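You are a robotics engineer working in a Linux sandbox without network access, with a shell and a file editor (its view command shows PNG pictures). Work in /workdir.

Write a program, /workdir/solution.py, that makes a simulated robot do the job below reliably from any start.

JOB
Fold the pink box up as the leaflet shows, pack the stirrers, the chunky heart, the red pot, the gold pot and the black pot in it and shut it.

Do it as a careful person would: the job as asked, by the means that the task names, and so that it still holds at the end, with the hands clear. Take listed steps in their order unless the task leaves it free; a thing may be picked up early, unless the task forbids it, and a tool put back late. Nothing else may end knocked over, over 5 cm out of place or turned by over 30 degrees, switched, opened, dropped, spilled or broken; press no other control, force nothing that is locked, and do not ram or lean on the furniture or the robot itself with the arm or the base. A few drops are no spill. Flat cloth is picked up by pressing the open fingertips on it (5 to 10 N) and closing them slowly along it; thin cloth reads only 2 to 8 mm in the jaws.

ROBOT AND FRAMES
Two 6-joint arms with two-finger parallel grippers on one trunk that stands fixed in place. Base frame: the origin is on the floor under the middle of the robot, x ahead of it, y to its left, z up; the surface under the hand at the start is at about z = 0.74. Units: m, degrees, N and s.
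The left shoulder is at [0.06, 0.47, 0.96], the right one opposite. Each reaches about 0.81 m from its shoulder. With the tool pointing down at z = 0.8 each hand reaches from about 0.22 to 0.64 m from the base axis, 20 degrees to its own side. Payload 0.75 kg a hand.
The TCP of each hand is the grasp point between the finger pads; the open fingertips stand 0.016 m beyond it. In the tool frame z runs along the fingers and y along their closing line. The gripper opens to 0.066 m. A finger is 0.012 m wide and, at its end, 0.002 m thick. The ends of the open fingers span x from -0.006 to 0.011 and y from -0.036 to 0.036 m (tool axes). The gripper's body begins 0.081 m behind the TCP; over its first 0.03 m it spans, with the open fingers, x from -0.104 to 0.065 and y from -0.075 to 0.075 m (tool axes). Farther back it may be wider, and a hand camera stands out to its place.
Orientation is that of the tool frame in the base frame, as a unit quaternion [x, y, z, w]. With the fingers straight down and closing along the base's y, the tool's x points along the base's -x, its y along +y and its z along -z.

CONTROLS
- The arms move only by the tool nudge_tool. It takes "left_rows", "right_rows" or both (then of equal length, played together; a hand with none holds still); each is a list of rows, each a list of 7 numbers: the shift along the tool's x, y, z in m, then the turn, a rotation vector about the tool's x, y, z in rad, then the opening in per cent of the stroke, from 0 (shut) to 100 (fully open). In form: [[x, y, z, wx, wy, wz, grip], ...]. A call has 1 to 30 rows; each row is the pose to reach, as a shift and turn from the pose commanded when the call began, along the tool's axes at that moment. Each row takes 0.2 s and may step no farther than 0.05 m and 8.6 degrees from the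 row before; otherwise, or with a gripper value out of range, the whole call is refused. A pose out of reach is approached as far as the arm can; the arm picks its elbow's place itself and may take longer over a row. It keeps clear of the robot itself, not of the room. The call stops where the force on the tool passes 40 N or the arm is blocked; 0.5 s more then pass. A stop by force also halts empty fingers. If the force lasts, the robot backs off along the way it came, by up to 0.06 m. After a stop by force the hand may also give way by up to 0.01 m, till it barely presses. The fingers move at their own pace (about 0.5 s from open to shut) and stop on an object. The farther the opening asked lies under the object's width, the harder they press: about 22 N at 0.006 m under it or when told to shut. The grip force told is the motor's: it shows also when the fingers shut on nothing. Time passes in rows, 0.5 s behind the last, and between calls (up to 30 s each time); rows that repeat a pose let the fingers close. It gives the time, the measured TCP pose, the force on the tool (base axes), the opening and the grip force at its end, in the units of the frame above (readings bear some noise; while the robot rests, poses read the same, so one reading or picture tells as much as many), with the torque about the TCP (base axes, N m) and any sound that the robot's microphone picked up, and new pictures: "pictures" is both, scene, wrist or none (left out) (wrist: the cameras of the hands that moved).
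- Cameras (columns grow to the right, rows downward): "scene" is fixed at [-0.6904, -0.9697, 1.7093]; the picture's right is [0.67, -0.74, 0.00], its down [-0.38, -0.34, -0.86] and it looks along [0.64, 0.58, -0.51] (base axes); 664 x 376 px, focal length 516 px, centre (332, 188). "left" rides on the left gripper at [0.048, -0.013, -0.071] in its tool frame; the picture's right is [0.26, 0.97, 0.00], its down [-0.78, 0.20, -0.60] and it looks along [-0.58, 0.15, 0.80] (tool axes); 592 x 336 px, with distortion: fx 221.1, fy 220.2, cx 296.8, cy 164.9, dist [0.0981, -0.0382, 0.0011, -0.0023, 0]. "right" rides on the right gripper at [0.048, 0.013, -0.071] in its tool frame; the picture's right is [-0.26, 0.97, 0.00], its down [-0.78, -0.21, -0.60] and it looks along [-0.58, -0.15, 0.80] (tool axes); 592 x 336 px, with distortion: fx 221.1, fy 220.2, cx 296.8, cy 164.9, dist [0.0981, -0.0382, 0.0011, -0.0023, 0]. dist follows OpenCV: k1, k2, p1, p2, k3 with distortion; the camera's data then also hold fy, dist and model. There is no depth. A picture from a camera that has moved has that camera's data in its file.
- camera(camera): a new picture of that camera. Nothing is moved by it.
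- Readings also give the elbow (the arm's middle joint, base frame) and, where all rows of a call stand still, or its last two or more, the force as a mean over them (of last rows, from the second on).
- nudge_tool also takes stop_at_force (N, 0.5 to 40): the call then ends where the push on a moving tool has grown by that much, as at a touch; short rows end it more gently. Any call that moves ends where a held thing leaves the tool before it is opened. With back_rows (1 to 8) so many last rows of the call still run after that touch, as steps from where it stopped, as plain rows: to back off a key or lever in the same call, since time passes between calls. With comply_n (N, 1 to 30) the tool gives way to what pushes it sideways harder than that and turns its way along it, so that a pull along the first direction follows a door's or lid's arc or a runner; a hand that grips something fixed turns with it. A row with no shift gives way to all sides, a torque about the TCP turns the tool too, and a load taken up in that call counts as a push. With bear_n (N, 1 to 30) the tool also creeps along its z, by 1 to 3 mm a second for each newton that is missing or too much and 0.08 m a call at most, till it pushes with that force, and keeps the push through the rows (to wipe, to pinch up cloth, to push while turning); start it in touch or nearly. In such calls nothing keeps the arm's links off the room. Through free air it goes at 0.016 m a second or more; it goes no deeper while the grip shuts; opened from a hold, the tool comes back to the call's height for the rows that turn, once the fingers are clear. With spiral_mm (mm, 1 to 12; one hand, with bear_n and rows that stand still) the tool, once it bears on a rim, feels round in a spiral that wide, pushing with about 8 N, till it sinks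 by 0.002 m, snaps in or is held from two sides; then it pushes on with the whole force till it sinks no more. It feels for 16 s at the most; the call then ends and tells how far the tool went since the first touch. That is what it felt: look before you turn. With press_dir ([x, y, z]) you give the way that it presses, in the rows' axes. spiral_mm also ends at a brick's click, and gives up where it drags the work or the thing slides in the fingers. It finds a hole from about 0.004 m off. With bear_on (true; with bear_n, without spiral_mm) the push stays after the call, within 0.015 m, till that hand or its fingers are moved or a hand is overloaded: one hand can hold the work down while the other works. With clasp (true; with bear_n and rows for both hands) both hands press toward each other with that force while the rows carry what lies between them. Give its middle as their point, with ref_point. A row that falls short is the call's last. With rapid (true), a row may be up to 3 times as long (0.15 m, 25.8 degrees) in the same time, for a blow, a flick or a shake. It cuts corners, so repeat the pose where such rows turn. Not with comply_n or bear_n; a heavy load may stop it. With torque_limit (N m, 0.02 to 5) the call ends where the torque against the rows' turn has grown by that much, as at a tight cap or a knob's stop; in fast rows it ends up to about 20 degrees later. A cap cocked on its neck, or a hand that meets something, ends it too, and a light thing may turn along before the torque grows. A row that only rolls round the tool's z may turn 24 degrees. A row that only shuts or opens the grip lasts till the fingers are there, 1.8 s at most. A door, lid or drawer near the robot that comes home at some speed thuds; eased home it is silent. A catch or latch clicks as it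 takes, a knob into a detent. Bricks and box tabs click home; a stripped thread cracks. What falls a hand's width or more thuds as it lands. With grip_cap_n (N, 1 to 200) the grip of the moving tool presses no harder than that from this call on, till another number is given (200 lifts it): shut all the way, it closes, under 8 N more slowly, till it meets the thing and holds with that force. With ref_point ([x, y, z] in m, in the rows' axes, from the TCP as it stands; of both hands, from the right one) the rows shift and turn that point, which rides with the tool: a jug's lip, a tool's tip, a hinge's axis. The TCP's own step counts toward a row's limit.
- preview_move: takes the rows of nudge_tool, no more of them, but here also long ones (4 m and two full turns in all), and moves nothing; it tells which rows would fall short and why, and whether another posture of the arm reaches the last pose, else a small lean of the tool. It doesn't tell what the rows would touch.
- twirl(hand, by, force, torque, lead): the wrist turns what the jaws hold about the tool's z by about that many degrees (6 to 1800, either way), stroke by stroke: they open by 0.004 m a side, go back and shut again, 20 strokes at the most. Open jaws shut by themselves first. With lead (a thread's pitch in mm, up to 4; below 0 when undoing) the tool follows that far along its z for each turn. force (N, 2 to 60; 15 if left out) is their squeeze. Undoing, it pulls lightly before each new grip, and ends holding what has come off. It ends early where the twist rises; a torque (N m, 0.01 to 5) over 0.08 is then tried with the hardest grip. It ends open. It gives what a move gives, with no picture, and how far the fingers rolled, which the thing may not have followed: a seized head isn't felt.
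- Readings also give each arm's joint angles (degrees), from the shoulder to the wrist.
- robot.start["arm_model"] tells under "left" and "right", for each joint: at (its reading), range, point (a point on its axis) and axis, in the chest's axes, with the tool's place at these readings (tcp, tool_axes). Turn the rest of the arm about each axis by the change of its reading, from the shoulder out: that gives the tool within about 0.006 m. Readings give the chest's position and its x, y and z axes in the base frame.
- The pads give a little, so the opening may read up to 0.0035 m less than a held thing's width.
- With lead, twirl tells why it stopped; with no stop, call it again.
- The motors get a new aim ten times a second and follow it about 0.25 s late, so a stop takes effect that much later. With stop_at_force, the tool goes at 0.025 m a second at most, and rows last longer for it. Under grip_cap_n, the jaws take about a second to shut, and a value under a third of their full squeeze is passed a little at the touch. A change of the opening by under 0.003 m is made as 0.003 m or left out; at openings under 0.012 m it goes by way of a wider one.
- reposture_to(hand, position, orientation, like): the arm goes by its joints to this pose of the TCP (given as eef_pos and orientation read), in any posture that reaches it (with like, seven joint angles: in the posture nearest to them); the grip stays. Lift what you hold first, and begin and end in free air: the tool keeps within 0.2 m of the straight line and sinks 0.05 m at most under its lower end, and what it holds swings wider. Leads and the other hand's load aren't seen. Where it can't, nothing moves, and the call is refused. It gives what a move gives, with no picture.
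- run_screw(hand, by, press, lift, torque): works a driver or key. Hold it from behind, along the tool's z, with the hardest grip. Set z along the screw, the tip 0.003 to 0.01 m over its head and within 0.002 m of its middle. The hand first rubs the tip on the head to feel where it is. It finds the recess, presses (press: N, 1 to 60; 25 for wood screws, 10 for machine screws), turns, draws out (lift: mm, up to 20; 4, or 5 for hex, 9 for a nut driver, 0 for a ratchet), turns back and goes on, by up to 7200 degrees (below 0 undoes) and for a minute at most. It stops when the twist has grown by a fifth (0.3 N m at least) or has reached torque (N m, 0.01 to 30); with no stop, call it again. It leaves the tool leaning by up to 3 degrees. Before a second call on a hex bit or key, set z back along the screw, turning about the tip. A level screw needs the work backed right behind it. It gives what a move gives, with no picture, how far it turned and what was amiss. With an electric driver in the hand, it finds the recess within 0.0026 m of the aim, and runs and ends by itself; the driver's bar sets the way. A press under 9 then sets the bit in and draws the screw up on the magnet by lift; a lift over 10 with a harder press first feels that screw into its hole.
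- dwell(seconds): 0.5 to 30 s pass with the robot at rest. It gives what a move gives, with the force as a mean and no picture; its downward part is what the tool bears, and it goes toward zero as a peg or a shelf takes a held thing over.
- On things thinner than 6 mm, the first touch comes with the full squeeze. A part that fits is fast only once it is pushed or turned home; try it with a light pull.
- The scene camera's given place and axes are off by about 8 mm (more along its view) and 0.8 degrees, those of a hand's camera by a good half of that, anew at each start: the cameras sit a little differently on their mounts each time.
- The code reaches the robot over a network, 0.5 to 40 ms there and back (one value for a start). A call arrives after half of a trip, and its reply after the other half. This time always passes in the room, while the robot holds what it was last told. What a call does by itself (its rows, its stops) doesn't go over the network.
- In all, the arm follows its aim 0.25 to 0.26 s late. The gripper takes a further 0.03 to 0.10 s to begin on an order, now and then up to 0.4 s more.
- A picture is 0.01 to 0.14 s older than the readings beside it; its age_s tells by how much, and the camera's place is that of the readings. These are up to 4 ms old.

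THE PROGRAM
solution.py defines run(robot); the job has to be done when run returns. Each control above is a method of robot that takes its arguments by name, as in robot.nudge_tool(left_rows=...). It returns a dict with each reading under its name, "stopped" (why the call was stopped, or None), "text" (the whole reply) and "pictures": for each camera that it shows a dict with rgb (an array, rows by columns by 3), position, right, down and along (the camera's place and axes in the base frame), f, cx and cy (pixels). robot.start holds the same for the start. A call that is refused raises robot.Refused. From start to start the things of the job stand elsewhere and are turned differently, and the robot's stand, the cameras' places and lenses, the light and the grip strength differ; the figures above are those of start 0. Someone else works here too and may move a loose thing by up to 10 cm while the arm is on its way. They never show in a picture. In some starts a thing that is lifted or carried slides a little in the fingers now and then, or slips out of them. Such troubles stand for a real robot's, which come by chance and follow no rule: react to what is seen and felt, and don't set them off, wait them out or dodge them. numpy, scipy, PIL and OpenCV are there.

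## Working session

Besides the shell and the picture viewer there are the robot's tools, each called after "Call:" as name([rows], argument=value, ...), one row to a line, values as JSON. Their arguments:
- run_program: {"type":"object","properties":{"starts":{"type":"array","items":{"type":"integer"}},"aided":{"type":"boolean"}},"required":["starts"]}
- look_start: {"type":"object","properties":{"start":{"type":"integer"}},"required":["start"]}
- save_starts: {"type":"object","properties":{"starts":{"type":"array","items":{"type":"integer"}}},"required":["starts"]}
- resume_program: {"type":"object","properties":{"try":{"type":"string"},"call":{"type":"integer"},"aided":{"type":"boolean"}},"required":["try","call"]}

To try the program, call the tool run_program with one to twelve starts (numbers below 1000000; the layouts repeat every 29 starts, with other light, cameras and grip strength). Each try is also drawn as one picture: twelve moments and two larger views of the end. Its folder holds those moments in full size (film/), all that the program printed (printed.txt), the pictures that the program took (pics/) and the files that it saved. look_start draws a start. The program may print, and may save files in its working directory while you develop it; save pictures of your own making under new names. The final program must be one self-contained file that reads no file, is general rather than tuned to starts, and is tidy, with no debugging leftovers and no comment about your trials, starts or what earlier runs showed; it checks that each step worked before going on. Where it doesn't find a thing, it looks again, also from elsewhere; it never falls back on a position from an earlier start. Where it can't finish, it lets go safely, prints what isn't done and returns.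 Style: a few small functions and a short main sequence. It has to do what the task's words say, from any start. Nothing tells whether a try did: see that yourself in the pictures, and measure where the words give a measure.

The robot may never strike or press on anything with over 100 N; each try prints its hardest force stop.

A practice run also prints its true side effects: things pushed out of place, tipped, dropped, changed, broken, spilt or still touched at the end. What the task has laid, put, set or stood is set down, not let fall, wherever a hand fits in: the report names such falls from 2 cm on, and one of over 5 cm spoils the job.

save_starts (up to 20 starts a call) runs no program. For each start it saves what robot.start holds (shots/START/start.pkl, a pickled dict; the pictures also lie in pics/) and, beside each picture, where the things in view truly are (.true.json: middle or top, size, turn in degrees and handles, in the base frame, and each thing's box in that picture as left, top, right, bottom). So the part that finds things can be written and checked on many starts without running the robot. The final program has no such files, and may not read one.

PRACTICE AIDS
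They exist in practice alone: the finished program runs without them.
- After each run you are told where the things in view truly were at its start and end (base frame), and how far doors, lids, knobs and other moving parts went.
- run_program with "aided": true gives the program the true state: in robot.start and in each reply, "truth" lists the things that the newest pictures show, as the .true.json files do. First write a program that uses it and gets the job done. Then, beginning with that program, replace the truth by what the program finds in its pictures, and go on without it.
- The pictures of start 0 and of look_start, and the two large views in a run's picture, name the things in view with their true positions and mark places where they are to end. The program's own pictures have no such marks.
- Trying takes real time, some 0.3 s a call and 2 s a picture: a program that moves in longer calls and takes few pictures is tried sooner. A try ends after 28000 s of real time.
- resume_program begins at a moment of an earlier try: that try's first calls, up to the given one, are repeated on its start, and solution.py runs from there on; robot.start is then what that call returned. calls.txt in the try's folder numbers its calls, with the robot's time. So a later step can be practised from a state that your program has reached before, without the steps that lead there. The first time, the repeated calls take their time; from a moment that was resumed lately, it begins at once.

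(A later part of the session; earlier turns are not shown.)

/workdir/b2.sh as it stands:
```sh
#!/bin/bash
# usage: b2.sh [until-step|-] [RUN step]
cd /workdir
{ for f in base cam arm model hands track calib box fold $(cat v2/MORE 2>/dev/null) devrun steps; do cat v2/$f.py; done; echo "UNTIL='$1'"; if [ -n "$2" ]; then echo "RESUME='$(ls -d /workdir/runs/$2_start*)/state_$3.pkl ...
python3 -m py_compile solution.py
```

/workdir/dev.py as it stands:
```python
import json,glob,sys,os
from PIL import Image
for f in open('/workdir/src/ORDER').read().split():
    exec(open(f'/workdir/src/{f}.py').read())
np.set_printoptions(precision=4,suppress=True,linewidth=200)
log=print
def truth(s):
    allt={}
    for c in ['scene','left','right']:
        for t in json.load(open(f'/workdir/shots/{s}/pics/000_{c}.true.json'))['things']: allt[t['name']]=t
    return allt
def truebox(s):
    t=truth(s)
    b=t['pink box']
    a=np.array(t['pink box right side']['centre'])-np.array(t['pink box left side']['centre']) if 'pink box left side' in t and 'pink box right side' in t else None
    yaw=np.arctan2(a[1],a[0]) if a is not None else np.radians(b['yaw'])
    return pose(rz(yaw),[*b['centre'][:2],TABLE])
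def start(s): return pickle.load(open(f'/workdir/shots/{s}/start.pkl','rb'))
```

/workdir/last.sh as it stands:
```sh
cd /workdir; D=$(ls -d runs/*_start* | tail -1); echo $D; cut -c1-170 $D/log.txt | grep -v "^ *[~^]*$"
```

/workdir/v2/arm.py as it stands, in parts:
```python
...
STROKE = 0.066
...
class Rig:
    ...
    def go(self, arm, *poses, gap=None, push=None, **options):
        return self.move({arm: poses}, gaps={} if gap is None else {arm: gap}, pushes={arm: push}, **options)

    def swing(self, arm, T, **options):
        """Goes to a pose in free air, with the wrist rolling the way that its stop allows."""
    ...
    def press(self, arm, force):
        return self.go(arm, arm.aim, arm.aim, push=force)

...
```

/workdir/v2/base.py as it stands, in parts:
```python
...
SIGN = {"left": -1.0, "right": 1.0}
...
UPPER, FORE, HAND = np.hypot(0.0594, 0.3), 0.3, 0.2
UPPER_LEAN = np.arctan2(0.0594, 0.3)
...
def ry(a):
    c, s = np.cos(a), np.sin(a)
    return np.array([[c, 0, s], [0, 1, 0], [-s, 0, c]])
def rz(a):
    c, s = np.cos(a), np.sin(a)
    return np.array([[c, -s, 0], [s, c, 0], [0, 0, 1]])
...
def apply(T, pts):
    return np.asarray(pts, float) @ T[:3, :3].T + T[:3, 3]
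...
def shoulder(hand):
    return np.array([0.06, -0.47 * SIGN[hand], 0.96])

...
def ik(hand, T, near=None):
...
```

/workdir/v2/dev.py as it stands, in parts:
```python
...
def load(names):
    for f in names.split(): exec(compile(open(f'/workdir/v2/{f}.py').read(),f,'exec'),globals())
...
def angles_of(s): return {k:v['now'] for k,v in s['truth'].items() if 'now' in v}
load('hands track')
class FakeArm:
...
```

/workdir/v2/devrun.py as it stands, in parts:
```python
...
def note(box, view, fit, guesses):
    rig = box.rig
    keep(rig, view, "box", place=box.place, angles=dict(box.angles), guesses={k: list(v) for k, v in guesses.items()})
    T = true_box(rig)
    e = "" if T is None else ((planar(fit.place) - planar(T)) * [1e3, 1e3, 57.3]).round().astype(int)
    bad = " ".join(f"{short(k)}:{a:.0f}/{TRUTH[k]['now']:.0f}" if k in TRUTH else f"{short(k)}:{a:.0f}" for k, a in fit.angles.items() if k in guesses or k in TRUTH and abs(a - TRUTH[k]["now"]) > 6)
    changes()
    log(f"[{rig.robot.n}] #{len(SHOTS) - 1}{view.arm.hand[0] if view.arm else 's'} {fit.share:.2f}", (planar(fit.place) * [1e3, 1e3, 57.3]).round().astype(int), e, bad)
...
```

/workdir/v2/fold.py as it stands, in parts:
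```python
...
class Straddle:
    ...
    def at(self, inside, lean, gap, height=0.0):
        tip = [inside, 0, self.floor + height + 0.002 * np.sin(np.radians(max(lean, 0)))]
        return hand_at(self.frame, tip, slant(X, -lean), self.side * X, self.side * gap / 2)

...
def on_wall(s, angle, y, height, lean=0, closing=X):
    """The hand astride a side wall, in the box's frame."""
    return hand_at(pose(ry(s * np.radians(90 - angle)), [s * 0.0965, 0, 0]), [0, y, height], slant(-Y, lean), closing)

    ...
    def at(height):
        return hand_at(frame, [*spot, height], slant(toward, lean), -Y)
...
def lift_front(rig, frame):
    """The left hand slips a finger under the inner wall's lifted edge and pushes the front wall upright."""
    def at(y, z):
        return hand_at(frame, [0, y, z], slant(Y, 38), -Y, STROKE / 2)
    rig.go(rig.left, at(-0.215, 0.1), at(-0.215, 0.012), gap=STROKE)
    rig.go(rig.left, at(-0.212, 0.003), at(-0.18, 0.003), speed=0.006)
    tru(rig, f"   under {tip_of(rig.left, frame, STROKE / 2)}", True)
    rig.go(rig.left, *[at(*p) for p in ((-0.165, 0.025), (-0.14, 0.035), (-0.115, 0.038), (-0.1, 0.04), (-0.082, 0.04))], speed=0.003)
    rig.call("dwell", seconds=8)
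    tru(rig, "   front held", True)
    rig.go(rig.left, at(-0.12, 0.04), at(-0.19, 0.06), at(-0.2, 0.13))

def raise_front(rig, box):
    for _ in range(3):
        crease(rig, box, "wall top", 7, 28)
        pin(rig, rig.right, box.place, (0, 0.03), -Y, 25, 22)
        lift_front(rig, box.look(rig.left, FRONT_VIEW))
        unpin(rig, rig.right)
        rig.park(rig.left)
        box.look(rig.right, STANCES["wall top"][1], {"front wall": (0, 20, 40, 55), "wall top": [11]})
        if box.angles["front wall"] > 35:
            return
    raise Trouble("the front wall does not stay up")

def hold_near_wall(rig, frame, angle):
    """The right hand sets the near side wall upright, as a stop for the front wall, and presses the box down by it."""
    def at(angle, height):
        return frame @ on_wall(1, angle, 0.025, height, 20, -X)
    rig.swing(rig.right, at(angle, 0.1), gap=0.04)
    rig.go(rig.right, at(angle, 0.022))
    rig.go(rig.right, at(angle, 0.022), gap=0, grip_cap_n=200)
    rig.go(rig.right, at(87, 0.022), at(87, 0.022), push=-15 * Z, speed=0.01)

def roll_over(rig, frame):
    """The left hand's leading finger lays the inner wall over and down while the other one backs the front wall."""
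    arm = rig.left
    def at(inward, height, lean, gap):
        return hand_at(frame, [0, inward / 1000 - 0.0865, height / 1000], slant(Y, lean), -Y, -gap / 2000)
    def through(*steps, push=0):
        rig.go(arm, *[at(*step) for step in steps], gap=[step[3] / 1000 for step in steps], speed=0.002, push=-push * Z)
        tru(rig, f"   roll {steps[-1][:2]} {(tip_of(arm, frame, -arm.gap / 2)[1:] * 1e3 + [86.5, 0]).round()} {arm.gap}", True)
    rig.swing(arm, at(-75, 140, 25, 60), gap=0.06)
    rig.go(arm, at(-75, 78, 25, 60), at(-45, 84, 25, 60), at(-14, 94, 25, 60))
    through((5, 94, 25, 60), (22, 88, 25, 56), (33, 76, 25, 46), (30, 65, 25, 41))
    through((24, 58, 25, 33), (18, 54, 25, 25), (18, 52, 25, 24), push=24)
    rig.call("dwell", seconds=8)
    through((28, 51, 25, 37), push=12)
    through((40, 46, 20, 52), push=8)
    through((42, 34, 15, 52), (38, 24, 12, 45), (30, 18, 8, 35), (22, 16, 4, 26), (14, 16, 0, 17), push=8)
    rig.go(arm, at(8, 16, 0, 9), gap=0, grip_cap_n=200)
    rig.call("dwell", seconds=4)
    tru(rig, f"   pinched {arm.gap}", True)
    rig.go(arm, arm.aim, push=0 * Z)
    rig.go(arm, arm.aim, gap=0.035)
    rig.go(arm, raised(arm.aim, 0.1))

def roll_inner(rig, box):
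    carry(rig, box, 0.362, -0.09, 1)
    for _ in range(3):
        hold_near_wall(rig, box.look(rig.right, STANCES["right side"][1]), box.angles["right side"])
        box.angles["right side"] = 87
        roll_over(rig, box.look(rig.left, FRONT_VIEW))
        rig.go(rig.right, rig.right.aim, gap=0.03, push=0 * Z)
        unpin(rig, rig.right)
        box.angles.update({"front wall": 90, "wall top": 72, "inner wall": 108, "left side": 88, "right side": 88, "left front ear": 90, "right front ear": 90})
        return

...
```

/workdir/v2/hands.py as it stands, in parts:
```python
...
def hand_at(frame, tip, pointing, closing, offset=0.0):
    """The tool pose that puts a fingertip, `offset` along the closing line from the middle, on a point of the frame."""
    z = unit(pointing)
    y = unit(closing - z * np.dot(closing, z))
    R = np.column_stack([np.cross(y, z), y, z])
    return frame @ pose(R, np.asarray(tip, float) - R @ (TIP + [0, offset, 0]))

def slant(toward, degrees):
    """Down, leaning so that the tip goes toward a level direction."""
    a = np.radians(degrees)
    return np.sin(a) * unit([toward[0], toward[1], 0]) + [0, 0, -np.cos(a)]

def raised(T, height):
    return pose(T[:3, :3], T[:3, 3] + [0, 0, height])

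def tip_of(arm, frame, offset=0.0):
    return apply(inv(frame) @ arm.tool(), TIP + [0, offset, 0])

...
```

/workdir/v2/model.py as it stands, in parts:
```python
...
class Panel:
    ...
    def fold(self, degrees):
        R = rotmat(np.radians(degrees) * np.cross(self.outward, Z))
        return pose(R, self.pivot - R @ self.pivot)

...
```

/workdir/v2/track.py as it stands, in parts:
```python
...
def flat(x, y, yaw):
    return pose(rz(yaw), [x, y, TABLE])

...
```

Call:
run_program(starts=[3], aided=true)

```text
start 3: the program ran to its end; ended at 546 s after 263 calls; force stops 0; side effects: none; picture: runs/062_start3/film.png
truly, at the start (base frame, m): pink box middle [0.4, -0.047, 0.741], turned 162.0 degrees; stirrers middle [0.488, 0.292, 0.748], turned -86.0 degrees; pink box inside top [0.4, -0.048, 0.743], turned 162.0 degrees; chunky heart middle [0.306, 0.36, 0.749], turned -64.0 degrees; red pot middle [0.431, 0.301, 0.755], turned -57.0 degrees; gold pot middle [0.351, 0.206, 0.755], turned 49.0 degrees; black pot middle [0.558, 0.278, 0.755], turned 60.0 degrees; pink box right side middle [0.284, -0.01, 0.741], turned to 0.0 degrees (shut 90.0, open 0.0); pink box right front ear middle [0.318, 0.097, 0.741], turned to -0.0 degrees (shut 90.0, open 0.0); pink box right back ear middle [0.25, -0.116, 0.741], turned to 0.0 degrees (shut 90.0, open 0.0); pink box front wall middle [0.434, 0.06, 0.741], turned to -0.0 degrees (shut 90.0, open 0.0); pink box back wall middle [0.366, -0.154, 0.741], turned to -0.0 degrees (shut 90.0, open 0.0); pink box wall top middle [0.443, 0.088, 0.741], turned to -0.0 degrees (shut 90.0, open 0.0); pink box inner wall middle [0.451, 0.115, 0.741], turned to -0.0 degrees (shut 90.0, open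 0.0); pink box right lid wing middle [0.226, -0.225, 0.741], turned to 0.0 degrees (shut 90.0, open 0.0); pink box left side middle [0.517, -0.084, 0.741], turned to 0.0 degrees (shut 90.0, open 0.0)
truly, at the end (base frame, m): pink box middle [0.36, -0.085, 0.742], turned 180.0 degrees; stirrers middle [0.488, 0.292, 0.748], turned -86.0 degrees; pink box inside top [0.36, -0.087, 0.743], turned 180.0 degrees; chunky heart middle [0.306, 0.36, 0.749], turned -64.0 degrees; red pot middle [0.431, 0.301, 0.755], turned -57.0 degrees; gold pot middle [0.351, 0.206, 0.755], turned 49.0 degrees; black pot middle [0.558, 0.278, 0.755], turned 60.0 degrees; pink box right side middle [0.257, -0.085, 0.766], turned to 74.5 degrees (shut 90.0, open 0.0); pink box right back ear middle [0.284, -0.17, 0.774], turned to 87.6 degrees (shut 90.0, open 0.0); pink box right front ear middle [0.285, -0.001, 0.774], turned to 87.2 degrees (shut 90.0, open 0.0); pink box back wall middle [0.36, -0.198, 0.742], turned to -0.0 degrees (shut 90.0, open 0.0); pink box front wall middle [0.36, 0.02, 0.759], turned to 44.0 degrees (shut 90.0, open 0.0); pink box wall top middle [0.361, 0.04, 0.78], turned to 9.4 degrees (shut 90.0, open 0.0); pink box right lid wing middle [0.248, -0.308, 0.742], turned to 0.1 degrees (shut 90.0, open 0.0); pink box inner wall middle [0.361, 0.054, 0.804], turned to 7.6 degrees (shut 90.0, open 0.0); pink box left back ear middle [0.434, -0.171, 0.772], turned to 85.6 degrees (shut 90.0, open 0.0)
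truly, parts that move: pink box right side turns from 90 (shut) to 0 (open) degrees: 0 at the start, 0 to 133.7 on the way, 74.5 at the end; pink box right front ear turns from 90 (shut) to 0 (open) degrees: -0 at the start, -0.4 to 147.7 on the way, 87.2 at the end; pink box right back ear turns from 90 (shut) to 0 (open) degrees: 0 at the start, -0.2 to 148.1 on the way, 87.6 at the end; pink box front wall turns from 90 (shut) to 0 (open) degrees: -0 at the start, -1.5 to 80.7 on the way, 44 at the end; pink box back wall turns from 90 (shut) to 0 (open) degrees: -0 at the start, -0.1 to 0.4 on the way, -0 at the end; pink box wall top turns from 90 (shut) to 0 (open) degrees: -0 at the start, -0.1 to 20.5 on the way, 9.4 at the end; pink box inner wall turns from 90 (shut) to 0 (open) degrees: -0 at the start, -3.3 to 14.6 on the way, 7.6 at the end; pink box right lid wing turns from 90 (shut) to 0 (open) degrees: 0 at the start, 0 to 0.1 on the way, 0.1 at the end
^^^^^^
  File "solution.py", line 193, in commands
    raise Trouble(f"the {self.hand} arm does not reach {T[:3, 3].round(3)}")
<run_path>.Trouble: the right arm does not reach [ 0.252 -0.122  0.8  ]
```

```bash
cd /workdir; ./last.sh
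```

```text
runs/062_start3
sight right 98 0.88 0.06
sight right 98 0.8 0.07
sight right 98 0.85 0.11
sight right 98 0.7 0.16
sight right 98 0.67 0.34
sight left 97 0.89 0.34
sight left 98 0.67 0.35
sight left 98 0.74 0.35
sight left 98 0.67 0.33
sight left 98 0.79 0.28
sight right 98 0.77 0.21
== SNAP raise_sides 28
[30] #0r 0.83 [405 -50 162] [ 4 -3  0] RS:1/0
[35]    seat floor 3.8 gap 61.2/59.3 6.4  
[42]    stroke 44 3.6 RS=52 
[47] #1r 0.83 [407 -46 162] [ 5 -3  0] RS:28/27
[52]    seat floor 3.0 gap 53.2/54.4 0.0  
[59]    stroke 44 5.6 RS=80 
[64] #2r 0.84 [413 -45 162] [ 4 -3  0] RS:45/45
[69]    seat floor 3.2 gap 56.0/58.0 0.1  
[71]    over 127 0.1 RS=129 
[76] #3r 0.85 [418 -44 162] [ 4 -3  0] RS:74/74
[78] #4r 0.85 [418 -44 162] [ 5 -3  0] 
[86] #5r 0.85 [ 345 -198  179] [ 5 -3  0] 
[88] #6r 0.86 [ 346 -197  179] [ 5 -3  0] LS:1/0
[93]    seat floor 3.3 gap 60.8/59.3 9.1  
[98]    stroke 36 0.0 LS=13 
[103] #7r 0.86 [ 346 -197  178] [ 4 -3  0] LS:13/13
[108]    seat floor 3.0 gap 61.2/58.7 9.8  
[115]    stroke 44 5.0 LS=67 
[120] #8r 0.86 [ 348 -198  178] [ 4 -3  0] LS:37/37
[125]    seat floor 3.0 gap 57.0/58.0 1.0  
[127]    over 114 0.1 LS=112 
[132] #9r 0.86 [ 346 -198  178] [ 4 -3  0] LS:65/66
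[137]    seat floor 3.0 gap 56.4/58.0 0.2  
[139]    over 127 0.0 LS=132 
[144] #10r 0.87 [ 345 -198  178] [ 5 -3  0] LS:78/79
[146] #11r 0.87 [ 345 -198  178] [ 5 -3  0] 
[154] #12r 0.87 [ 359 -201  180] [ 4 -3  0] 
== SNAP fold_ears 154
[156] #13r 0.87 [ 359 -200  180] [ 4 -2  0] 
[171] #14r 0.89 [ 362 -204  181] [ 5 -3  0] LS:79/79 LBE:86/86
[182] #15r 0.88 [ 365 -203  182] [ 4 -3  0] LS:79/79 LFE:89/88
[186] #16r 0.88 [ 365 -203  182] [ 4 -3  0] 
[201] #17r 0.83 [ 366 -203  181] [ 5 -3 -1] RS:74/74 RFE:86/88
[212] #18r 0.80 [ 364 -203  181] [ 4 -3  0] RS:75/74 RBE:87/88
== SNAP raise_front 216
[218] #19r 0.78 [ 361 -203  181] [ 1 -4 -1] WT:1/-0
[223]    seat floor 3.5 gap 60.4/58.4 9.8  
[228]    stroke 28 7.0 IW=15 WT=20 
[233] #20r 0.79 [ 363 -204  182] [ 1 -5 -1] WT:8/6
[239] #21l 0.83 [ 366 -202  182] [ 3 -3  0] 
[241]    under [-0.0061 -0.19    0.0007]  
[244]    front held FW=81 IW=8 WT=10 
[250] #22r 0.80 [ 374 -214  178] [ 2 -3  0] WT:16/9 FW:44/44
== SNAP roll_inner 250
[252] #23r 0.80 [ 376 -214  178] [ 4 -3  0] WT:16/9
[260] #24r 0.81 [365 -89 180] [ 5 -3  0] WT:16/9
[262] #25r 0.79 [365 -89 180] [ 5 -3  0] WT:16/9
  File "solution.py", line 910, in hold_near_wall
    rig.go(rig.right, at(angle, 0.022))
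  File "solution.py", line 251, in go
    return self.move({arm: poses}, gaps={} if gap is None else {arm: gap}, pushes={arm: push}, **options)
  File "solution.py", line 247, in move
    plans[arm] = list(zip(arm.commands([blend(w[i], w[i + 1], t) for i, t in marks], pushes.get(arm)), openings))
  File "solution.py", line 193, in commands
    raise Trouble(f"the {self.hand} arm does not reach {T[:3, 3].round(3)}")
<run_path>.Trouble: the right arm does not reach [ 0.252 -0.122  0.8  ]
real 225 cpu 20
```

```bash
cd /workdir; cat >> v2/dev.py <<'E'
def balls(hand,T,gap=0.0):
    b=[(0.004,s*(gap/2+0.002+0.2*d),0.016-d,0.005+0.22*d) for s in(-1,1) for d in np.arange(0,0.09,0.015)]
    b+=[(0,y,-0.1,0.022) for y in np.linspace(-0.055,0.055,6)]+[(x,y,-0.1,0.024) for x in(-0.04,-0.08) for y in (-0.012,0.012)]+[(0.05,0,-0.085,0.025)]
    b+=[(0,0,z,0.035) for z in(-0.13,-0.16,-0.2)]
    b=np.array(b); P=np.c_[apply(T,b[:,:3]),b[:,3]]
    q=ik(hand,T)
    if q is None: return None
    e=shoulder(hand)+rz(SIGN[hand]*q[0])@ry(q[1]+UPPER_LEAN)[:,2]*UPPER; w=T[:3,3]-HAND*T[:3,2]
    return np.r_[P,[[*(w+(e-w)*t),0.035] for t in np.linspace(0,1,10)]]
def clear(TL,TR,gl=0.0,gr=0.0):
    a,b=balls('left',TL,gl),balls('right',TR,gr)
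    if a is None or b is None: return np.nan
    return round(1e3*(np.linalg.norm(a[:,None,:3]-b[None,:,:3],axis=2)-a[:,None,3]-b[None,:,3]).min())
def Q(hand,T):
    q=ik(hand,T); return None if q is None else np.degrees(q).round()
def hist(run): return pickle.load(open(glob.glob(f'/workdir/runs/{run}_start*/hist.pkl')[0],'rb'))
def state(run,name):
    sys.modules['<run_path>']=sys.modules['__main__']
    return pickle.load(open(glob.glob(f'/workdir/runs/{run}_start*/state_{name}.pkl')[0],'rb'))
def trace(run,name,a,b,hand,names=(),off=0):
    n,rig,box,_=state(run,name); arm=rig.arms[hand=='right']
    for k,c,r in hist(run):
        if a<=k<=b:
            arm.note(r); t={x['name'].replace('pink box ',''):x for x in r.get('truth') or []}; B=t.get('pink box')
            print(k,c[:5],(tip_of(arm,box.place,off*arm.gap/2)*1e3).round(1),round(arm.gap*1e3,1),arm.squeeze,arm.force,B and (round(B['centre'][0]*1e3),round(B['centre'][1]*1e3),B['yaw'],B['tilt']),[round(t[x]['now']) for x in names if x in t])
E
sed -i "s/^load('hands track')/log=print; tru=note=lambda *a,**k:None; load('hands track calib box fold')/" v2/dev.py
cat > tmp/a.py <<'E'
exec(open('v2/dev.py').read())
for bx in (0.355,0.372):
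  B=flat(bx,-0.09,np.pi)
  for cl in (-X,X):
    for y,lean in ((0.025,20),(0.04,20),(0.04,28)):
        R=B@on_wall(1,87,y,0.022,lean,cl)
        cs=[clear(hand_at(B,[0,u/1e3-.0865,z/1e3],slant(Y,l),-Y,-g/2e3),R,g/1e3) for u,z,l,g in ((22,88,25,56),(40,46,20,52),(42,34,15,52),(30,18,8,35),(8,16,0,9))]
        print(bx,cl[0],y,lean,Q('right',R),Q('right',B@on_wall(1,74,y,0.06,lean,cl)),cs)
trace('062','raise_front',234,247,'left',('front wall','wall top'),1)
trace('062','raise_front',234,247,'right')
E
python3 tmp/a.py
```

```text
0.355 -1.0 0.025 20 [ 56.  23. 124.  31.  17. 117.] [ 66.  14. 130. -27.  12. 178.] [97, 80, 76, 70, 66]
0.355 -1.0 0.04 20 [ 55.  21. 127.  34.  16. 112.] [ 64.  13. 133. -28.  10. 178.] [107, 89, 85, 80, 76]
0.355 -1.0 0.04 28 [ 51.  21. 132.  79.  15.  65.] [ 61.  12. 138. 162.   3. -15.] [119, 100, 95, 88, 84]
0.355 1.0 0.025 20 [ 57.  23. 123.  28.  18. -59.] [ 66.  15. 129. -26.  13.  -2.] [69, 57, 51, 49, 45]
0.355 1.0 0.04 20 [ 55.  21. 126.  31.  17. -64.] [ 65.  13. 132. -27.  12.  -2.] [78, 68, 62, 60, 56]
0.355 1.0 0.04 28 [  52.   21.  131.   75.   15. -110.] [ 62.  12. 137. 165.   1. 163.] [92, 79, 72, 69, 67]
0.372 -1.0 0.025 20 [ 54.  24. 122.  30.  19. 116.] [ 63.  15. 129. -21.  12. 170.] [97, 80, 76, 70, 66]
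0.372 -1.0 0.04 20 [ 52.  22. 125.  33.  18. 111.] [ 61.  14. 132. -21.  10. 168.] [107, 89, 85, 80, 76]
0.372 -1.0 0.04 28 [ 49.  22. 129.  74.  17.  68.] [ 58.  13. 137. 124.   3.  20.] [119, 100, 95, 88, 84]
0.372 1.0 0.025 20 [ 54.  24. 121.  28.  20. -61.] [ 63.  16. 127. -21.  13. -10.] [69, 57, 51, 49, 45]
0.372 1.0 0.04 20 [ 53.  23. 123.  31.  19. -66.] [ 62.  14. 130. -20.  11. -12.] [78, 68, 62, 60, 56]
0.372 1.0 0.04 28 [  50.   22.  128.   70.   17. -107.] [  59.   13.  135.  101.    2. -136.] [92, 79, 72, 69, 67]
234 nudge [  55.9 -478.7  224.7] 0.0 19.4 [ 2.1 -1.9 -0.4] (362, -199, -177.0, 0) [0, 6]
235 nudge [  56.  -478.8  224.7] 0.0 19.5 [ 2.2 -1.8 -0.6] (362, -199, -177.0, 0) [0, 6]
236 nudge [  56.  -478.8  224.7] 0.0 19.7 [ 0.4 -1.8 -0.4] (363, -199, -178.0, 0) [0, 6]
237 nudge [  55.9 -478.9  224.8] 0.0 19.2 [ 1.7 -1.3 -0.9] (363, -199, -177.0, 0) [0, 6]
238 nudge [  86.1 -165.6  140.1] 66.0 0.0 [-5.3 10.9 -0.1] (363, -199, -177.0, 0) [0, 6]Traceback (most recent call last):
  File "/workdir/tmp/a.py", line 9, in <module>
    trace('062','raise_front',234,247,'left',('front wall','wall top'),1)
    ~~~~~^^^^^^^^^^^^^^^^^^^^^^^^^^^^^^^^^^^^^^^^^^^^^^^^^^^^^^^^^^^^^^^^
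  File "<string>", line 61, in trace
  File "arm", line 66, in note
  File "arm", line 29, in read_pose
KeyError: 'left_orientation'
```

```bash
cd /workdir; sed -i "s/        if a<=k<=b:/        if a<=k<=b and hand+'_orientation' in r:/" v2/dev.py
cat > tmp/a.py <<'E'
exec(open('v2/dev.py').read())
B=flat(0.362,-0.09,np.pi)
for y,lean in ((0.025,5),(0.04,0),(0.04,8),(0.05,8)):
        R=B@on_wall(1,87,y,0.022,lean,-X)
        cs=[clear(hand_at(B,[0,u/1e3-.0865,z/1e3],slant(Y,l),-Y,-g/2e3),R,g/1e3) for u,z,l,g in ((22,88,25,56),(40,46,20,52),(42,34,15,52),(30,18,8,35),(8,16,0,9))]
        print(y,lean,Q('right',R),Q('right',raised(R,0.08)),cs)
trace('062','raise_front',240,247,'left',('front wall','wall top'),1)
trace('062','raise_front',234,247,'right')
E
python3 tmp/a.py
```

```text
0.025 5 [ 60.  26. 112.  -0.  35. 150.] [ 60.  16. 110.  -0.  48. 150.] [80, 60, 51, 46, 42]
0.04 0 [ 60.  27. 112.  -4.  40. 153.] [ 60.  17. 109.  -3.  53. 152.] [84, 65, 56, 50, 46]
0.04 8 [ 58.  24. 118.   3.  30. 145.] [ 58.  13. 115.   3.  44. 146.] [92, 75, 69, 63, 59]
0.05 8 [ 57.  23. 120.   4.  29. 143.] [ 57.  12. 117.   3.  43. 145.] [99, 81, 77, 71, 67]
240 nudge [   0.7 -215.    18.4] 66.0 0.1 [ 1.2 -1.7  3.6] (363, -199, -177.0, 0) [0, 6]
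241 nudge [  -5.2 -190.6    1.6] 66.0 0.3 [-12.8  25.4  13.5] (366, -203, -178.0, 0) [0, 4]
242 nudge [ -12.  -117.8   39.3] 66.0 0.0 [-9.7 20.6  4.2] (374, -213, 178.0, 0) [40, 12]
243 nudge [ -9.9 -84.1  52. ] 66.0 0.1 [-9.  18.9  6.5] (374, -213, 178.0, 0) [79, 10]
244 dwell [ -9.8 -83.1  52.3] 66.0 0.0 [-5.4 12.6  5.7] (375, -213, 178.0, 0) [81, 10]
245 nudge [   3.7 -200.5  128.1] 66.0 0.1 [ 0.5 -1.1 -6.4] (375, -213, 178.0, 0) [45, 9]
246 nudge [   3.6 -200.8  128.5] 66.0 0.0 [ 1.4 -2.8 -6. ] (372, -211, 178.0, 0) [44, 9]
247 nudge [   3.3 -200.8  128.9] 66.0 0.0 [ 0.  -1.7 -5.6] (372, -211, 178.0, 0) [44, 9]
234 nudge [  2.1  29.3 102.5] 27.6 0.0 [-1.4  0.4  3.3] (362, -199, -177.0, 0) []
235 nudge [ 1.5 30.7 18.3] 9.6 0.1 [1.9 1.8 3.5] (362, -199, -177.0, 0) []
236 nudge [ 4.5 32.7  3.7] 0.0 19.0 [-5.5 -3.2 12.2] (363, -199, -178.0, 0) []
237 nudge [ 4.  32.5  3.5] 0.0 19.0 [ 0.7  1.3 17.3] (363, -199, -177.0, 0) []
238 nudge [ 4.  32.5  3.5] 0.0 19.8 [-1.2  2.1 17. ] (363, -199, -177.0, 0) []
240 nudge [ 4.  32.5  3.5] 0.0 19.7 [-1.   2.3 17.5] (363, -199, -177.0, 0) []
241 nudge [ 1.7 36.2  3.2] 0.0 19.1 [-1.  -2.3 18.8] (366, -203, -178.0, 0) []
242 nudge [-4.  46.1  3.3] 0.0 19.6 [-1.8 -9.1 21.6] (374, -213, 178.0, 0) []
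243 nudge [-4.  46.1  3.3] 0.0 19.4 [-2.  -7.5 22. ] (374, -213, 178.0, 0) []
244 dwell [-4.2 45.9  3.3] 0.0 19.5 [-2.6 -8.2 21.2] (375, -213, 178.0, 0) []
245 nudge [-4.2 45.7  3.4] 0.0 19.6 [-2.6 -7.7 21.3] (375, -213, 178.0, 0) []
246 nudge [ 4.  35.9  6. ] 0.0 19.8 [ 1.5  0.6 -5.7] (372, -211, 178.0, 0) []
247 nudge [ -0.1  33.5 105.4] 0.0 19.4 [-0.8  0.  -6.5] (372, -211, 178.0, 0) []
```

```bash
cd /workdir; python3 - <<'E'
s=open('/workdir/v2/fold.py').read()
a=s.index("def hold_near_wall"); b=s.index("def roll_over")
s=s[:a]+'''def hold_near_wall(rig, frame):
    """The right hand sets the near side wall upright, as a stop for the front wall, and presses the box down by it."""
    grip = frame @ on_wall(1, 87, 0.04, 0.022, 8, -X)
    rig.swing(rig.right, raised(grip, 0.08), gap=0.054)
    rig.go(rig.right, grip)
    rig.go(rig.right, grip, gap=0, grip_cap_n=200)
    rig.press(rig.right, -15 * Z)

'''+s[b:]
s=s.replace('''STANCES["right side"][1]), box.angles["right side"])''','''STANCES["right side"][1]))''')
s=s.replace('''    rig.swing(arm, at(-75, 140, 25, 60), gap=0.06)
    rig.go(arm, at(-75, 78, 25, 60), at(-45, 84''','''    rig.swing(arm, at(-92, 140, 25, 60), gap=0.06)
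    rig.go(arm, at(-92, 76, 25, 60), at(-70, 76, 25, 60), at(-45, 84''')
s=s.replace("slant(Y, 38), -Y, STROKE / 2)","slant(Y, 40), -Y, STROKE / 2)")
s=s.replace("rig.go(rig.left, at(-0.212, 0.003), at(-0.18, 0.003), speed=0.006)","rig.go(rig.left, at(-0.208, 0.002), at(-0.188, 0.002), speed=0.004)")
s=s.replace("((-0.165, 0.025), (-0.14, 0.035)","((-0.178, 0.012), (-0.164, 0.025), (-0.14, 0.035)")
s=s.replace('"wall top", 7, 28)','"wall top", 9, 36)')
open('/workdir/v2/fold.py','w').write(s)
E
./b2.sh - 062 raise_front
```

```text
== SNAP raise_front 216
```

Call:
resume_program(try="062_start3", call=216, aided=true)

```text
start 3: the program ran to its end; ended at 622 s after 89 calls; force stops 1, the hardest at 40 N; side effects: none; picture: runs/063_start3/film.png
truly, at the start (base frame, m): pink box middle [0.4, -0.047, 0.741], turned 162.0 degrees; stirrers middle [0.488, 0.292, 0.748], turned -86.0 degrees; pink box inside top [0.4, -0.048, 0.743], turned 162.0 degrees; chunky heart middle [0.306, 0.36, 0.749], turned -64.0 degrees; red pot middle [0.431, 0.301, 0.755], turned -57.0 degrees; gold pot middle [0.351, 0.206, 0.755], turned 49.0 degrees; black pot middle [0.558, 0.278, 0.755], turned 60.0 degrees; pink box right side middle [0.284, -0.01, 0.741], turned to 0.0 degrees (shut 90.0, open 0.0); pink box right front ear middle [0.318, 0.097, 0.741], turned to -0.0 degrees (shut 90.0, open 0.0); pink box right back ear middle [0.25, -0.116, 0.741], turned to 0.0 degrees (shut 90.0, open 0.0); pink box front wall middle [0.434, 0.06, 0.741], turned to -0.0 degrees (shut 90.0, open 0.0); pink box back wall middle [0.366, -0.154, 0.741], turned to -0.0 degrees (shut 90.0, open 0.0); pink box wall top middle [0.443, 0.088, 0.741], turned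 to -0.0 degrees (shut 90.0, open 0.0); pink box inner wall middle [0.451, 0.115, 0.741], turned to -0.0 degrees (shut 90.0, open 0.0); pink box right lid wing middle [0.226, -0.225, 0.741], turned to 0.0 degrees (shut 90.0, open 0.0); pink box left side middle [0.517, -0.084, 0.741], turned to 0.0 degrees (shut 90.0, open 0.0)
truly, at the end (base frame, m): pink box middle [0.361, -0.084, 0.742], turned -179.0 degrees; stirrers middle [0.488, 0.292, 0.748], turned -86.0 degrees; pink box inside top [0.361, -0.086, 0.743], turned -179.0 degrees; chunky heart middle [0.306, 0.36, 0.749], turned -64.0 degrees; red pot middle [0.431, 0.301, 0.755], turned -57.0 degrees; gold pot middle [0.351, 0.206, 0.755], turned 49.0 degrees; black pot middle [0.558, 0.278, 0.755], turned 60.0 degrees; pink box right back ear middle [0.287, -0.17, 0.774], turned to 87.4 degrees (shut 90.0, open 0.0); pink box inner wall middle [0.359, 0.014, 0.806], turned to 36.4 degrees (shut 90.0, open 0.0); pink box wall top middle [0.359, 0.033, 0.785], turned to 48.7 degrees (shut 90.0, open 0.0); pink box right front ear middle [0.284, -0.001, 0.774], turned to 87.5 degrees (shut 90.0, open 0.0); pink box back wall middle [0.363, -0.196, 0.742], turned to -0.2 degrees (shut 90.0, open 0.0); pink box right side middle [0.258, -0.086, 0.766], turned to 74.6 degrees (shut 90.0, open 0.0); pink box left back ear middle [0.436, -0.168, 0.772], turned to 85.1 degrees (shut 90.0, open 0.0); pink box front wall middle [0.359, 0.018, 0.762], turned to 52.4 degrees (shut 90.0, open 0.0); pink box lid middle [0.365, -0.303, 0.741], turned to 0.1 degrees (shut 90.0, open 0.0)
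truly, parts that move: pink box right side turns from 90 (shut) to 0 (open) degrees: 0 at the start, 0 to 133.7 on the way, 74.6 at the end; pink box right front ear turns from 90 (shut) to 0 (open) degrees: -0 at the start, -0.4 to 147.7 on the way, 87.5 at the end; pink box right back ear turns from 90 (shut) to 0 (open) degrees: 0 at the start, -0.2 to 148.1 on the way, 87.4 at the end; pink box front wall turns from 90 (shut) to 0 (open) degrees: -0 at the start, -1.5 to 91.5 on the way, 52.4 at the end; pink box back wall turns from 90 (shut) to 0 (open) degrees: -0 at the start, -0.9 to 0.4 on the way, -0.2 at the end; pink box wall top turns from 90 (shut) to 0 (open) degrees: -0 at the start, -0.1 to 86.9 on the way, 48.7 at the end; pink box inner wall turns from 90 (shut) to 0 (open) degrees: -0 at the start, -0.7 to 68.9 on the way, 36.4 at the end; pink box right lid wing turns from 90 (shut) to 0 (open) degrees: 0 at the start, 0 to 0.2 on the way, 0.2 at the end
0.04, -0.083, 0.015], -Z, -Y)
                    ~~~~~~~~^^^^^^^^^^^^^^^^^^
  File "solution.py", line 708, in look
    raise Trouble("the box is not found")
<run_path>.Trouble: the box is not found
```

```bash
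cd /workdir; ./last.sh
```

```text
runs/063_start3
== SNAP raise_front 216
[219] #0r 0.79 [ 361 -203  181] [ 1 -4 -1] WT:1/-0
[224]    seat floor 3.3 gap 60.2/58.4 9.7  
[230]    stroke 36 6.3 IW=14 WT=29 
[235] #1r 0.80 [ 363 -205  183] [ 1 -4  0] WT:15/12
[242] #2l 0.84 [ 365 -203  183] [ 3 -3  0] 
[244]    under [-0.0014 -0.1883  0.0043]  
[247]    front held FW=92 LFE=96 RFE=94 
[253] #3r 0.77 [ 365 -204  183] [ 2 -3  0] WT:14/14 FW:51/51
== SNAP roll_inner 253
[255] #4r 0.80 [ 368 -204  183] [ 5 -3  0] 
SHORT 257 ["right hand out of reach, approached as far as the arm can: row 3 (row 3: the arm would meet the robot's body; short by 0.004 m and 0.0 degrees)"]
[264] #5r 0.78 [367 -93 180] [ 5 -3  0] 
[266] #6r 0.79 [367 -93 180] [ 5 -3  0] 
[272] #7l 0.75 [365 -91 180] [ 3 -2  0] 
[276]    roll (30, 65) [33. 75.] 0.0408 FW=91 IW=20 LFE=97 RFE=100 WT=40 
[277]    roll (18, 52) [23. 64.] 0.0252 RFE=92 WT=50 
[279]    roll (28, 51) [32. 68.] 0.0348  
[280]    roll (40, 46) [47. 71.] 0.0498 LS=82 RFE=106 
STOP 281 stopped in row 8 (left hand): the force on the tool passed its limit at 40 N (the readings
[281]    roll (14, 16) [49. 67.] 0.049 IW=26 RFE=114 
[283]    pinched 0.0 FW=88 IW=65 LFE=90 LS=89 RFE=90 RS=89 WT=86 
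== SNAP press_tabs 289
[292] #8r 0.51 [362 -88 181] [ 1 -4  0] LS:85/79 WT:72/49 FW:92/52 IW:108/36
[295] #9l 0.41 [363 -86 181] [ 2 -2  0] WT:72/49 FW:92/52 IW:108/36
[297] #10l 0.41 [368 -59 181] [ 7 25  0] LS:86/79 WT:72/49 FW:92/52 IW:108/36
[299] #11l 0.53 [359 -54 181] [-2 30  0] WT:72/49 FW:91/52 IW:108/36
[301] #12l 0.49 [361 -67 181] [ 0 17  0] WT:72/49 FW:91/52 IW:108/36
[303] #13l 0.45 [364 -85 181] [ 3 -1  0] WT:72/49 FW:91/52 IW:108/36
[305] #14l 0.47 [366 -68 181] [ 5 16  0] WT:72/49 FW:91/52 IW:108/36
Traceback (most recent call last):
  File "solution.py", line 1092, in run
    step(rig, box)
  File "solution.py", line 954, in press_tabs
    pinch = hand_at(box.look(left, FRONT_VIEW), [-0.04, -0.083, 0.015], -Z, -Y)
  File "solution.py", line 708, in look
    raise Trouble("the box is not found")
<run_path>.Trouble: the box is not found
real 73 cpu 10
```

```bash
cd /workdir; for r in 039 040 041 042; do echo "## $r"; cut -c1-150 runs/${r}_start20/log.txt | sed 's/[LR]BE=[0-9]* //g; s/([0-9 t-]*)//; s/\[[^]]*\] *FW/ FW/' | tail -n +3 | head -18; done
```

```text
## 039
[260] -14 94 [-17.  95.] 0.06 0.1  FW=79 IW=2 LFE=86 LS=74 WT=12
[261] 5 94 [ 3. 95.] 0.0597 0.0  FW=90 IW=2 LFE=91 LS=74 WT=14
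[262] 20 88 [17. 89.] 0.0597 0.0  FW=91 IW=10 LFE=96 LS=74 WT=24
[263] 33 76 [29. 78.] 0.0594 0.0  FW=91 IW=12 LFE=102 LS=75 WT=44
[264] 40 58 [39. 64.] 0.0558 0.1  FW=91 IW=14 LFE=110 LS=81 WT=65
[265] 40 42 [41. 55.] 0.0471 3.2  FW=90 IW=25 LFE=112 LS=86 WT=67
[266] 34 27 [39. 51.] 0.0429 11.3  FW=90 IW=32 LFE=113 LS=88 WT=66
STOP 267 stopped in row 8 (left hand): the held thing left the tool; the commanded pose is now the measured one
[267] 27 17 [25. 25.] 0.0282 5.3  FW=88 IW=84 LFE=89 LS=87 WT=64
[268] 18 11 [19. 26.] 0.0207 5.9  FW=89 IW=95 LFE=90 LS=87 WT=64
[269] 11 9 [12. 24.] 0.0135 4.4  FW=89 IW=106 LFE=90 LS=88 WT=66
[271] pinched 0.0084 25.9  FW=90 IW=113 LFE=90 LS=88 WT=67
[273] open  FW=88 IW=95 LFE=89 LS=88 WT=54
[280] rolled  FW=54 IW=65 LFE=85 LS=75 RS=80 WT=38
SNAP rolled 280
real 31 cpu 1
## 040
[262] 22 88 [18. 89.] 0.0594 0.0  FW=91 IW=10 LFE=96 LS=74 WT=25
[263] 37 76 [31. 78.] 0.0594 0.2  FW=91 IW=12 LFE=103 LS=76 WT=46
[264] 46 58 [43. 63.] 0.0594 0.0  FW=90 IW=14 LFE=110 LS=82 WT=66
[265] 46 42 [48. 53.] 0.0597 0.0  FW=90 IW=26 LFE=112 LS=86 WT=67
[266] 43 32 [47. 49.] 0.0537 7.4  FW=90 IW=32 LFE=112 LS=88 WT=67
[267] 36 26 [37. 37.] 0.042 1.4  FW=90 IW=52 LFE=94 LS=87 WT=68
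STOP 268 stopped in row 6 (left hand): the held thing left the tool; the commanded pose is now the measured one
[268] 24 24 [24. 30.] 0.0285 2.3  FW=88 IW=78 LFE=90 LS=87 WT=66
[269] 12 24 [12. 35.] 0.0165 6.3  FW=89 IW=96 LFE=90 LS=87 WT=65
[270] pinched 0.0084 17.9  FW=90 IW=113 LFE=90 LS=88 WT=67
[271] push 10 0.0337  FW=90 IW=113 LFE=90 LS=88 WT=67
[272] push 20 0.0326  FW=90 IW=113 LFE=90 LS=88 WT=67
[273] push 26 0.0322  FW=90 IW=113 LFE=90 LS=88 WT=67
[274] push 30 0.0321  FW=90 IW=113 LFE=90 LS=88 WT=67
[277] open  FW=85 IW=83 LFE=89 LS=87 WT=47
[284] rolled  FW=54 IW=67 LFE=85 LS=75 RS=80 WT=38
SNAP rolled 284
real 27 cpu 1
## 041
[263] 5 94 [ 3. 95.] 0.0597 0.1  FW=89 IW=2 LFE=91 LS=74 RS=86 WT=13
[264] 22 88 [18. 89.] 0.0597 0.0  FW=91 IW=10 LFE=96 LS=74 RS=86 WT=24
[265] 37 76 [33. 78.] 0.0594 0.0  FW=91 IW=12 LFE=104 LS=76 RS=86 WT=46
[266] 46 58 [43. 63.] 0.0594 0.1  FW=92 IW=12 LFE=113 LS=82 RS=86 WT=66
[267] 46 42 [47. 56.] 0.0591 0.1  FW=92 IW=17 LFE=114 LS=86 RS=86 WT=71
[268] 43 32 [49. 54.] 0.0528 0.0  FW=91 IW=22 LFE=114 LS=86 RS=87 WT=70
[269] 36 26 [45. 50.] 0.0477 17.8  FW=91 IW=50 LFE=113 LS=87 RS=87 WT=50
[270] 24 24 [40. 47.] 0.0417 32.8  FW=91 IW=86 LFE=108 LS=87 RS=88 WT=22
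[271] 12 24 [17. 39.] 0.0183 14.2  FW=90 IW=107 LFE=90 LS=85 RS=87 WT=41
[272] pinched 0.0141 16.5  FW=90 IW=112 LFE=90 LS=86 RS=87 WT=47
 FW=90 IW=112 LFE=90 LS=86 RS=87 WT=47
[274] open  FW=87 IW=89 LFE=89 LS=86 RS=87 WT=49
[281] rolled  FW=54 IW=59 LFE=85 LS=75 RS=80 WT=38
SNAP rolled 281
real 23 cpu 1
## 042
[263] 33 76 [29. 79.] 0.0465 0.2  FW=91 IW=12 LFE=101 LS=75 RS=87 WT=40
[264] 30 65 [32. 73.] 0.0402 0.5  FW=91 IW=12 LFE=105 LS=76 RS=87 WT=50
[265] 22 58 [26. 66.] 0.0306 0.4  FW=90 IW=11 LFE=106 LS=78 RS=87 WT=57
[266] 14 54 [14. 62.] 0.0225 2.2  FW=85 IW=10 LFE=100 LS=80 RS=87 WT=66
[267] 13 52 [ 9. 60.] 0.0222 2.2  FW=79 IW=10 LFE=94 LS=81 RS=87 WT=73
[268] held  FW=72 IW=10 LFE=88 LS=84 RS=87 WT=81
STOP 269 stopped in row 3 (left hand): the force on the tool passed its limit at 40 N (the readings are from after the stop); the commanded pose is no
[269] 25 51 [ 7. 60.] 0.0297 0.1  FW=69 IW=8 LFE=88 LS=83 RS=87 WT=85
[270] 40 48 [33. 54.] 0.051 0.1  FW=91 IW=10 LFE=113 LS=88 RS=88 WT=81
[271] 44 38 [46. 56.] 0.054 0.0  FW=91 IW=8 LFE=110 LS=87 RS=88 WT=80
[272] 42 30 [49. 53.] 0.051 0.1  FW=91 IW=10 LFE=109 LS=88 RS=88 WT=81
[273] 36 26 [43. 49.] 0.0444 7.1  FW=91 IW=17 LFE=108 LS=90 RS=88 WT=81
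[274] 24 24 [29. 44.] 0.03 6.5  FW=89 IW=31 LFE=93 LS=90 RS=89 WT=87
[275] 12 24 [15. 39.] 0.0168 10.7  FW=89 IW=55 LFE=90 LS=90 RS=90 WT=95
[276] pinched 0.0138 18.7  FW=89 IW=64 LFE=90 LS=90 RS=90 WT=96
[277] open  FW=87 IW=47 LFE=89 LS=89 RS=88 WT=85
[284] rolled  FW=54 IW=30 LFE=86 LS=75 RFE=88 RS=80 WT=53
SNAP rolled 284
```

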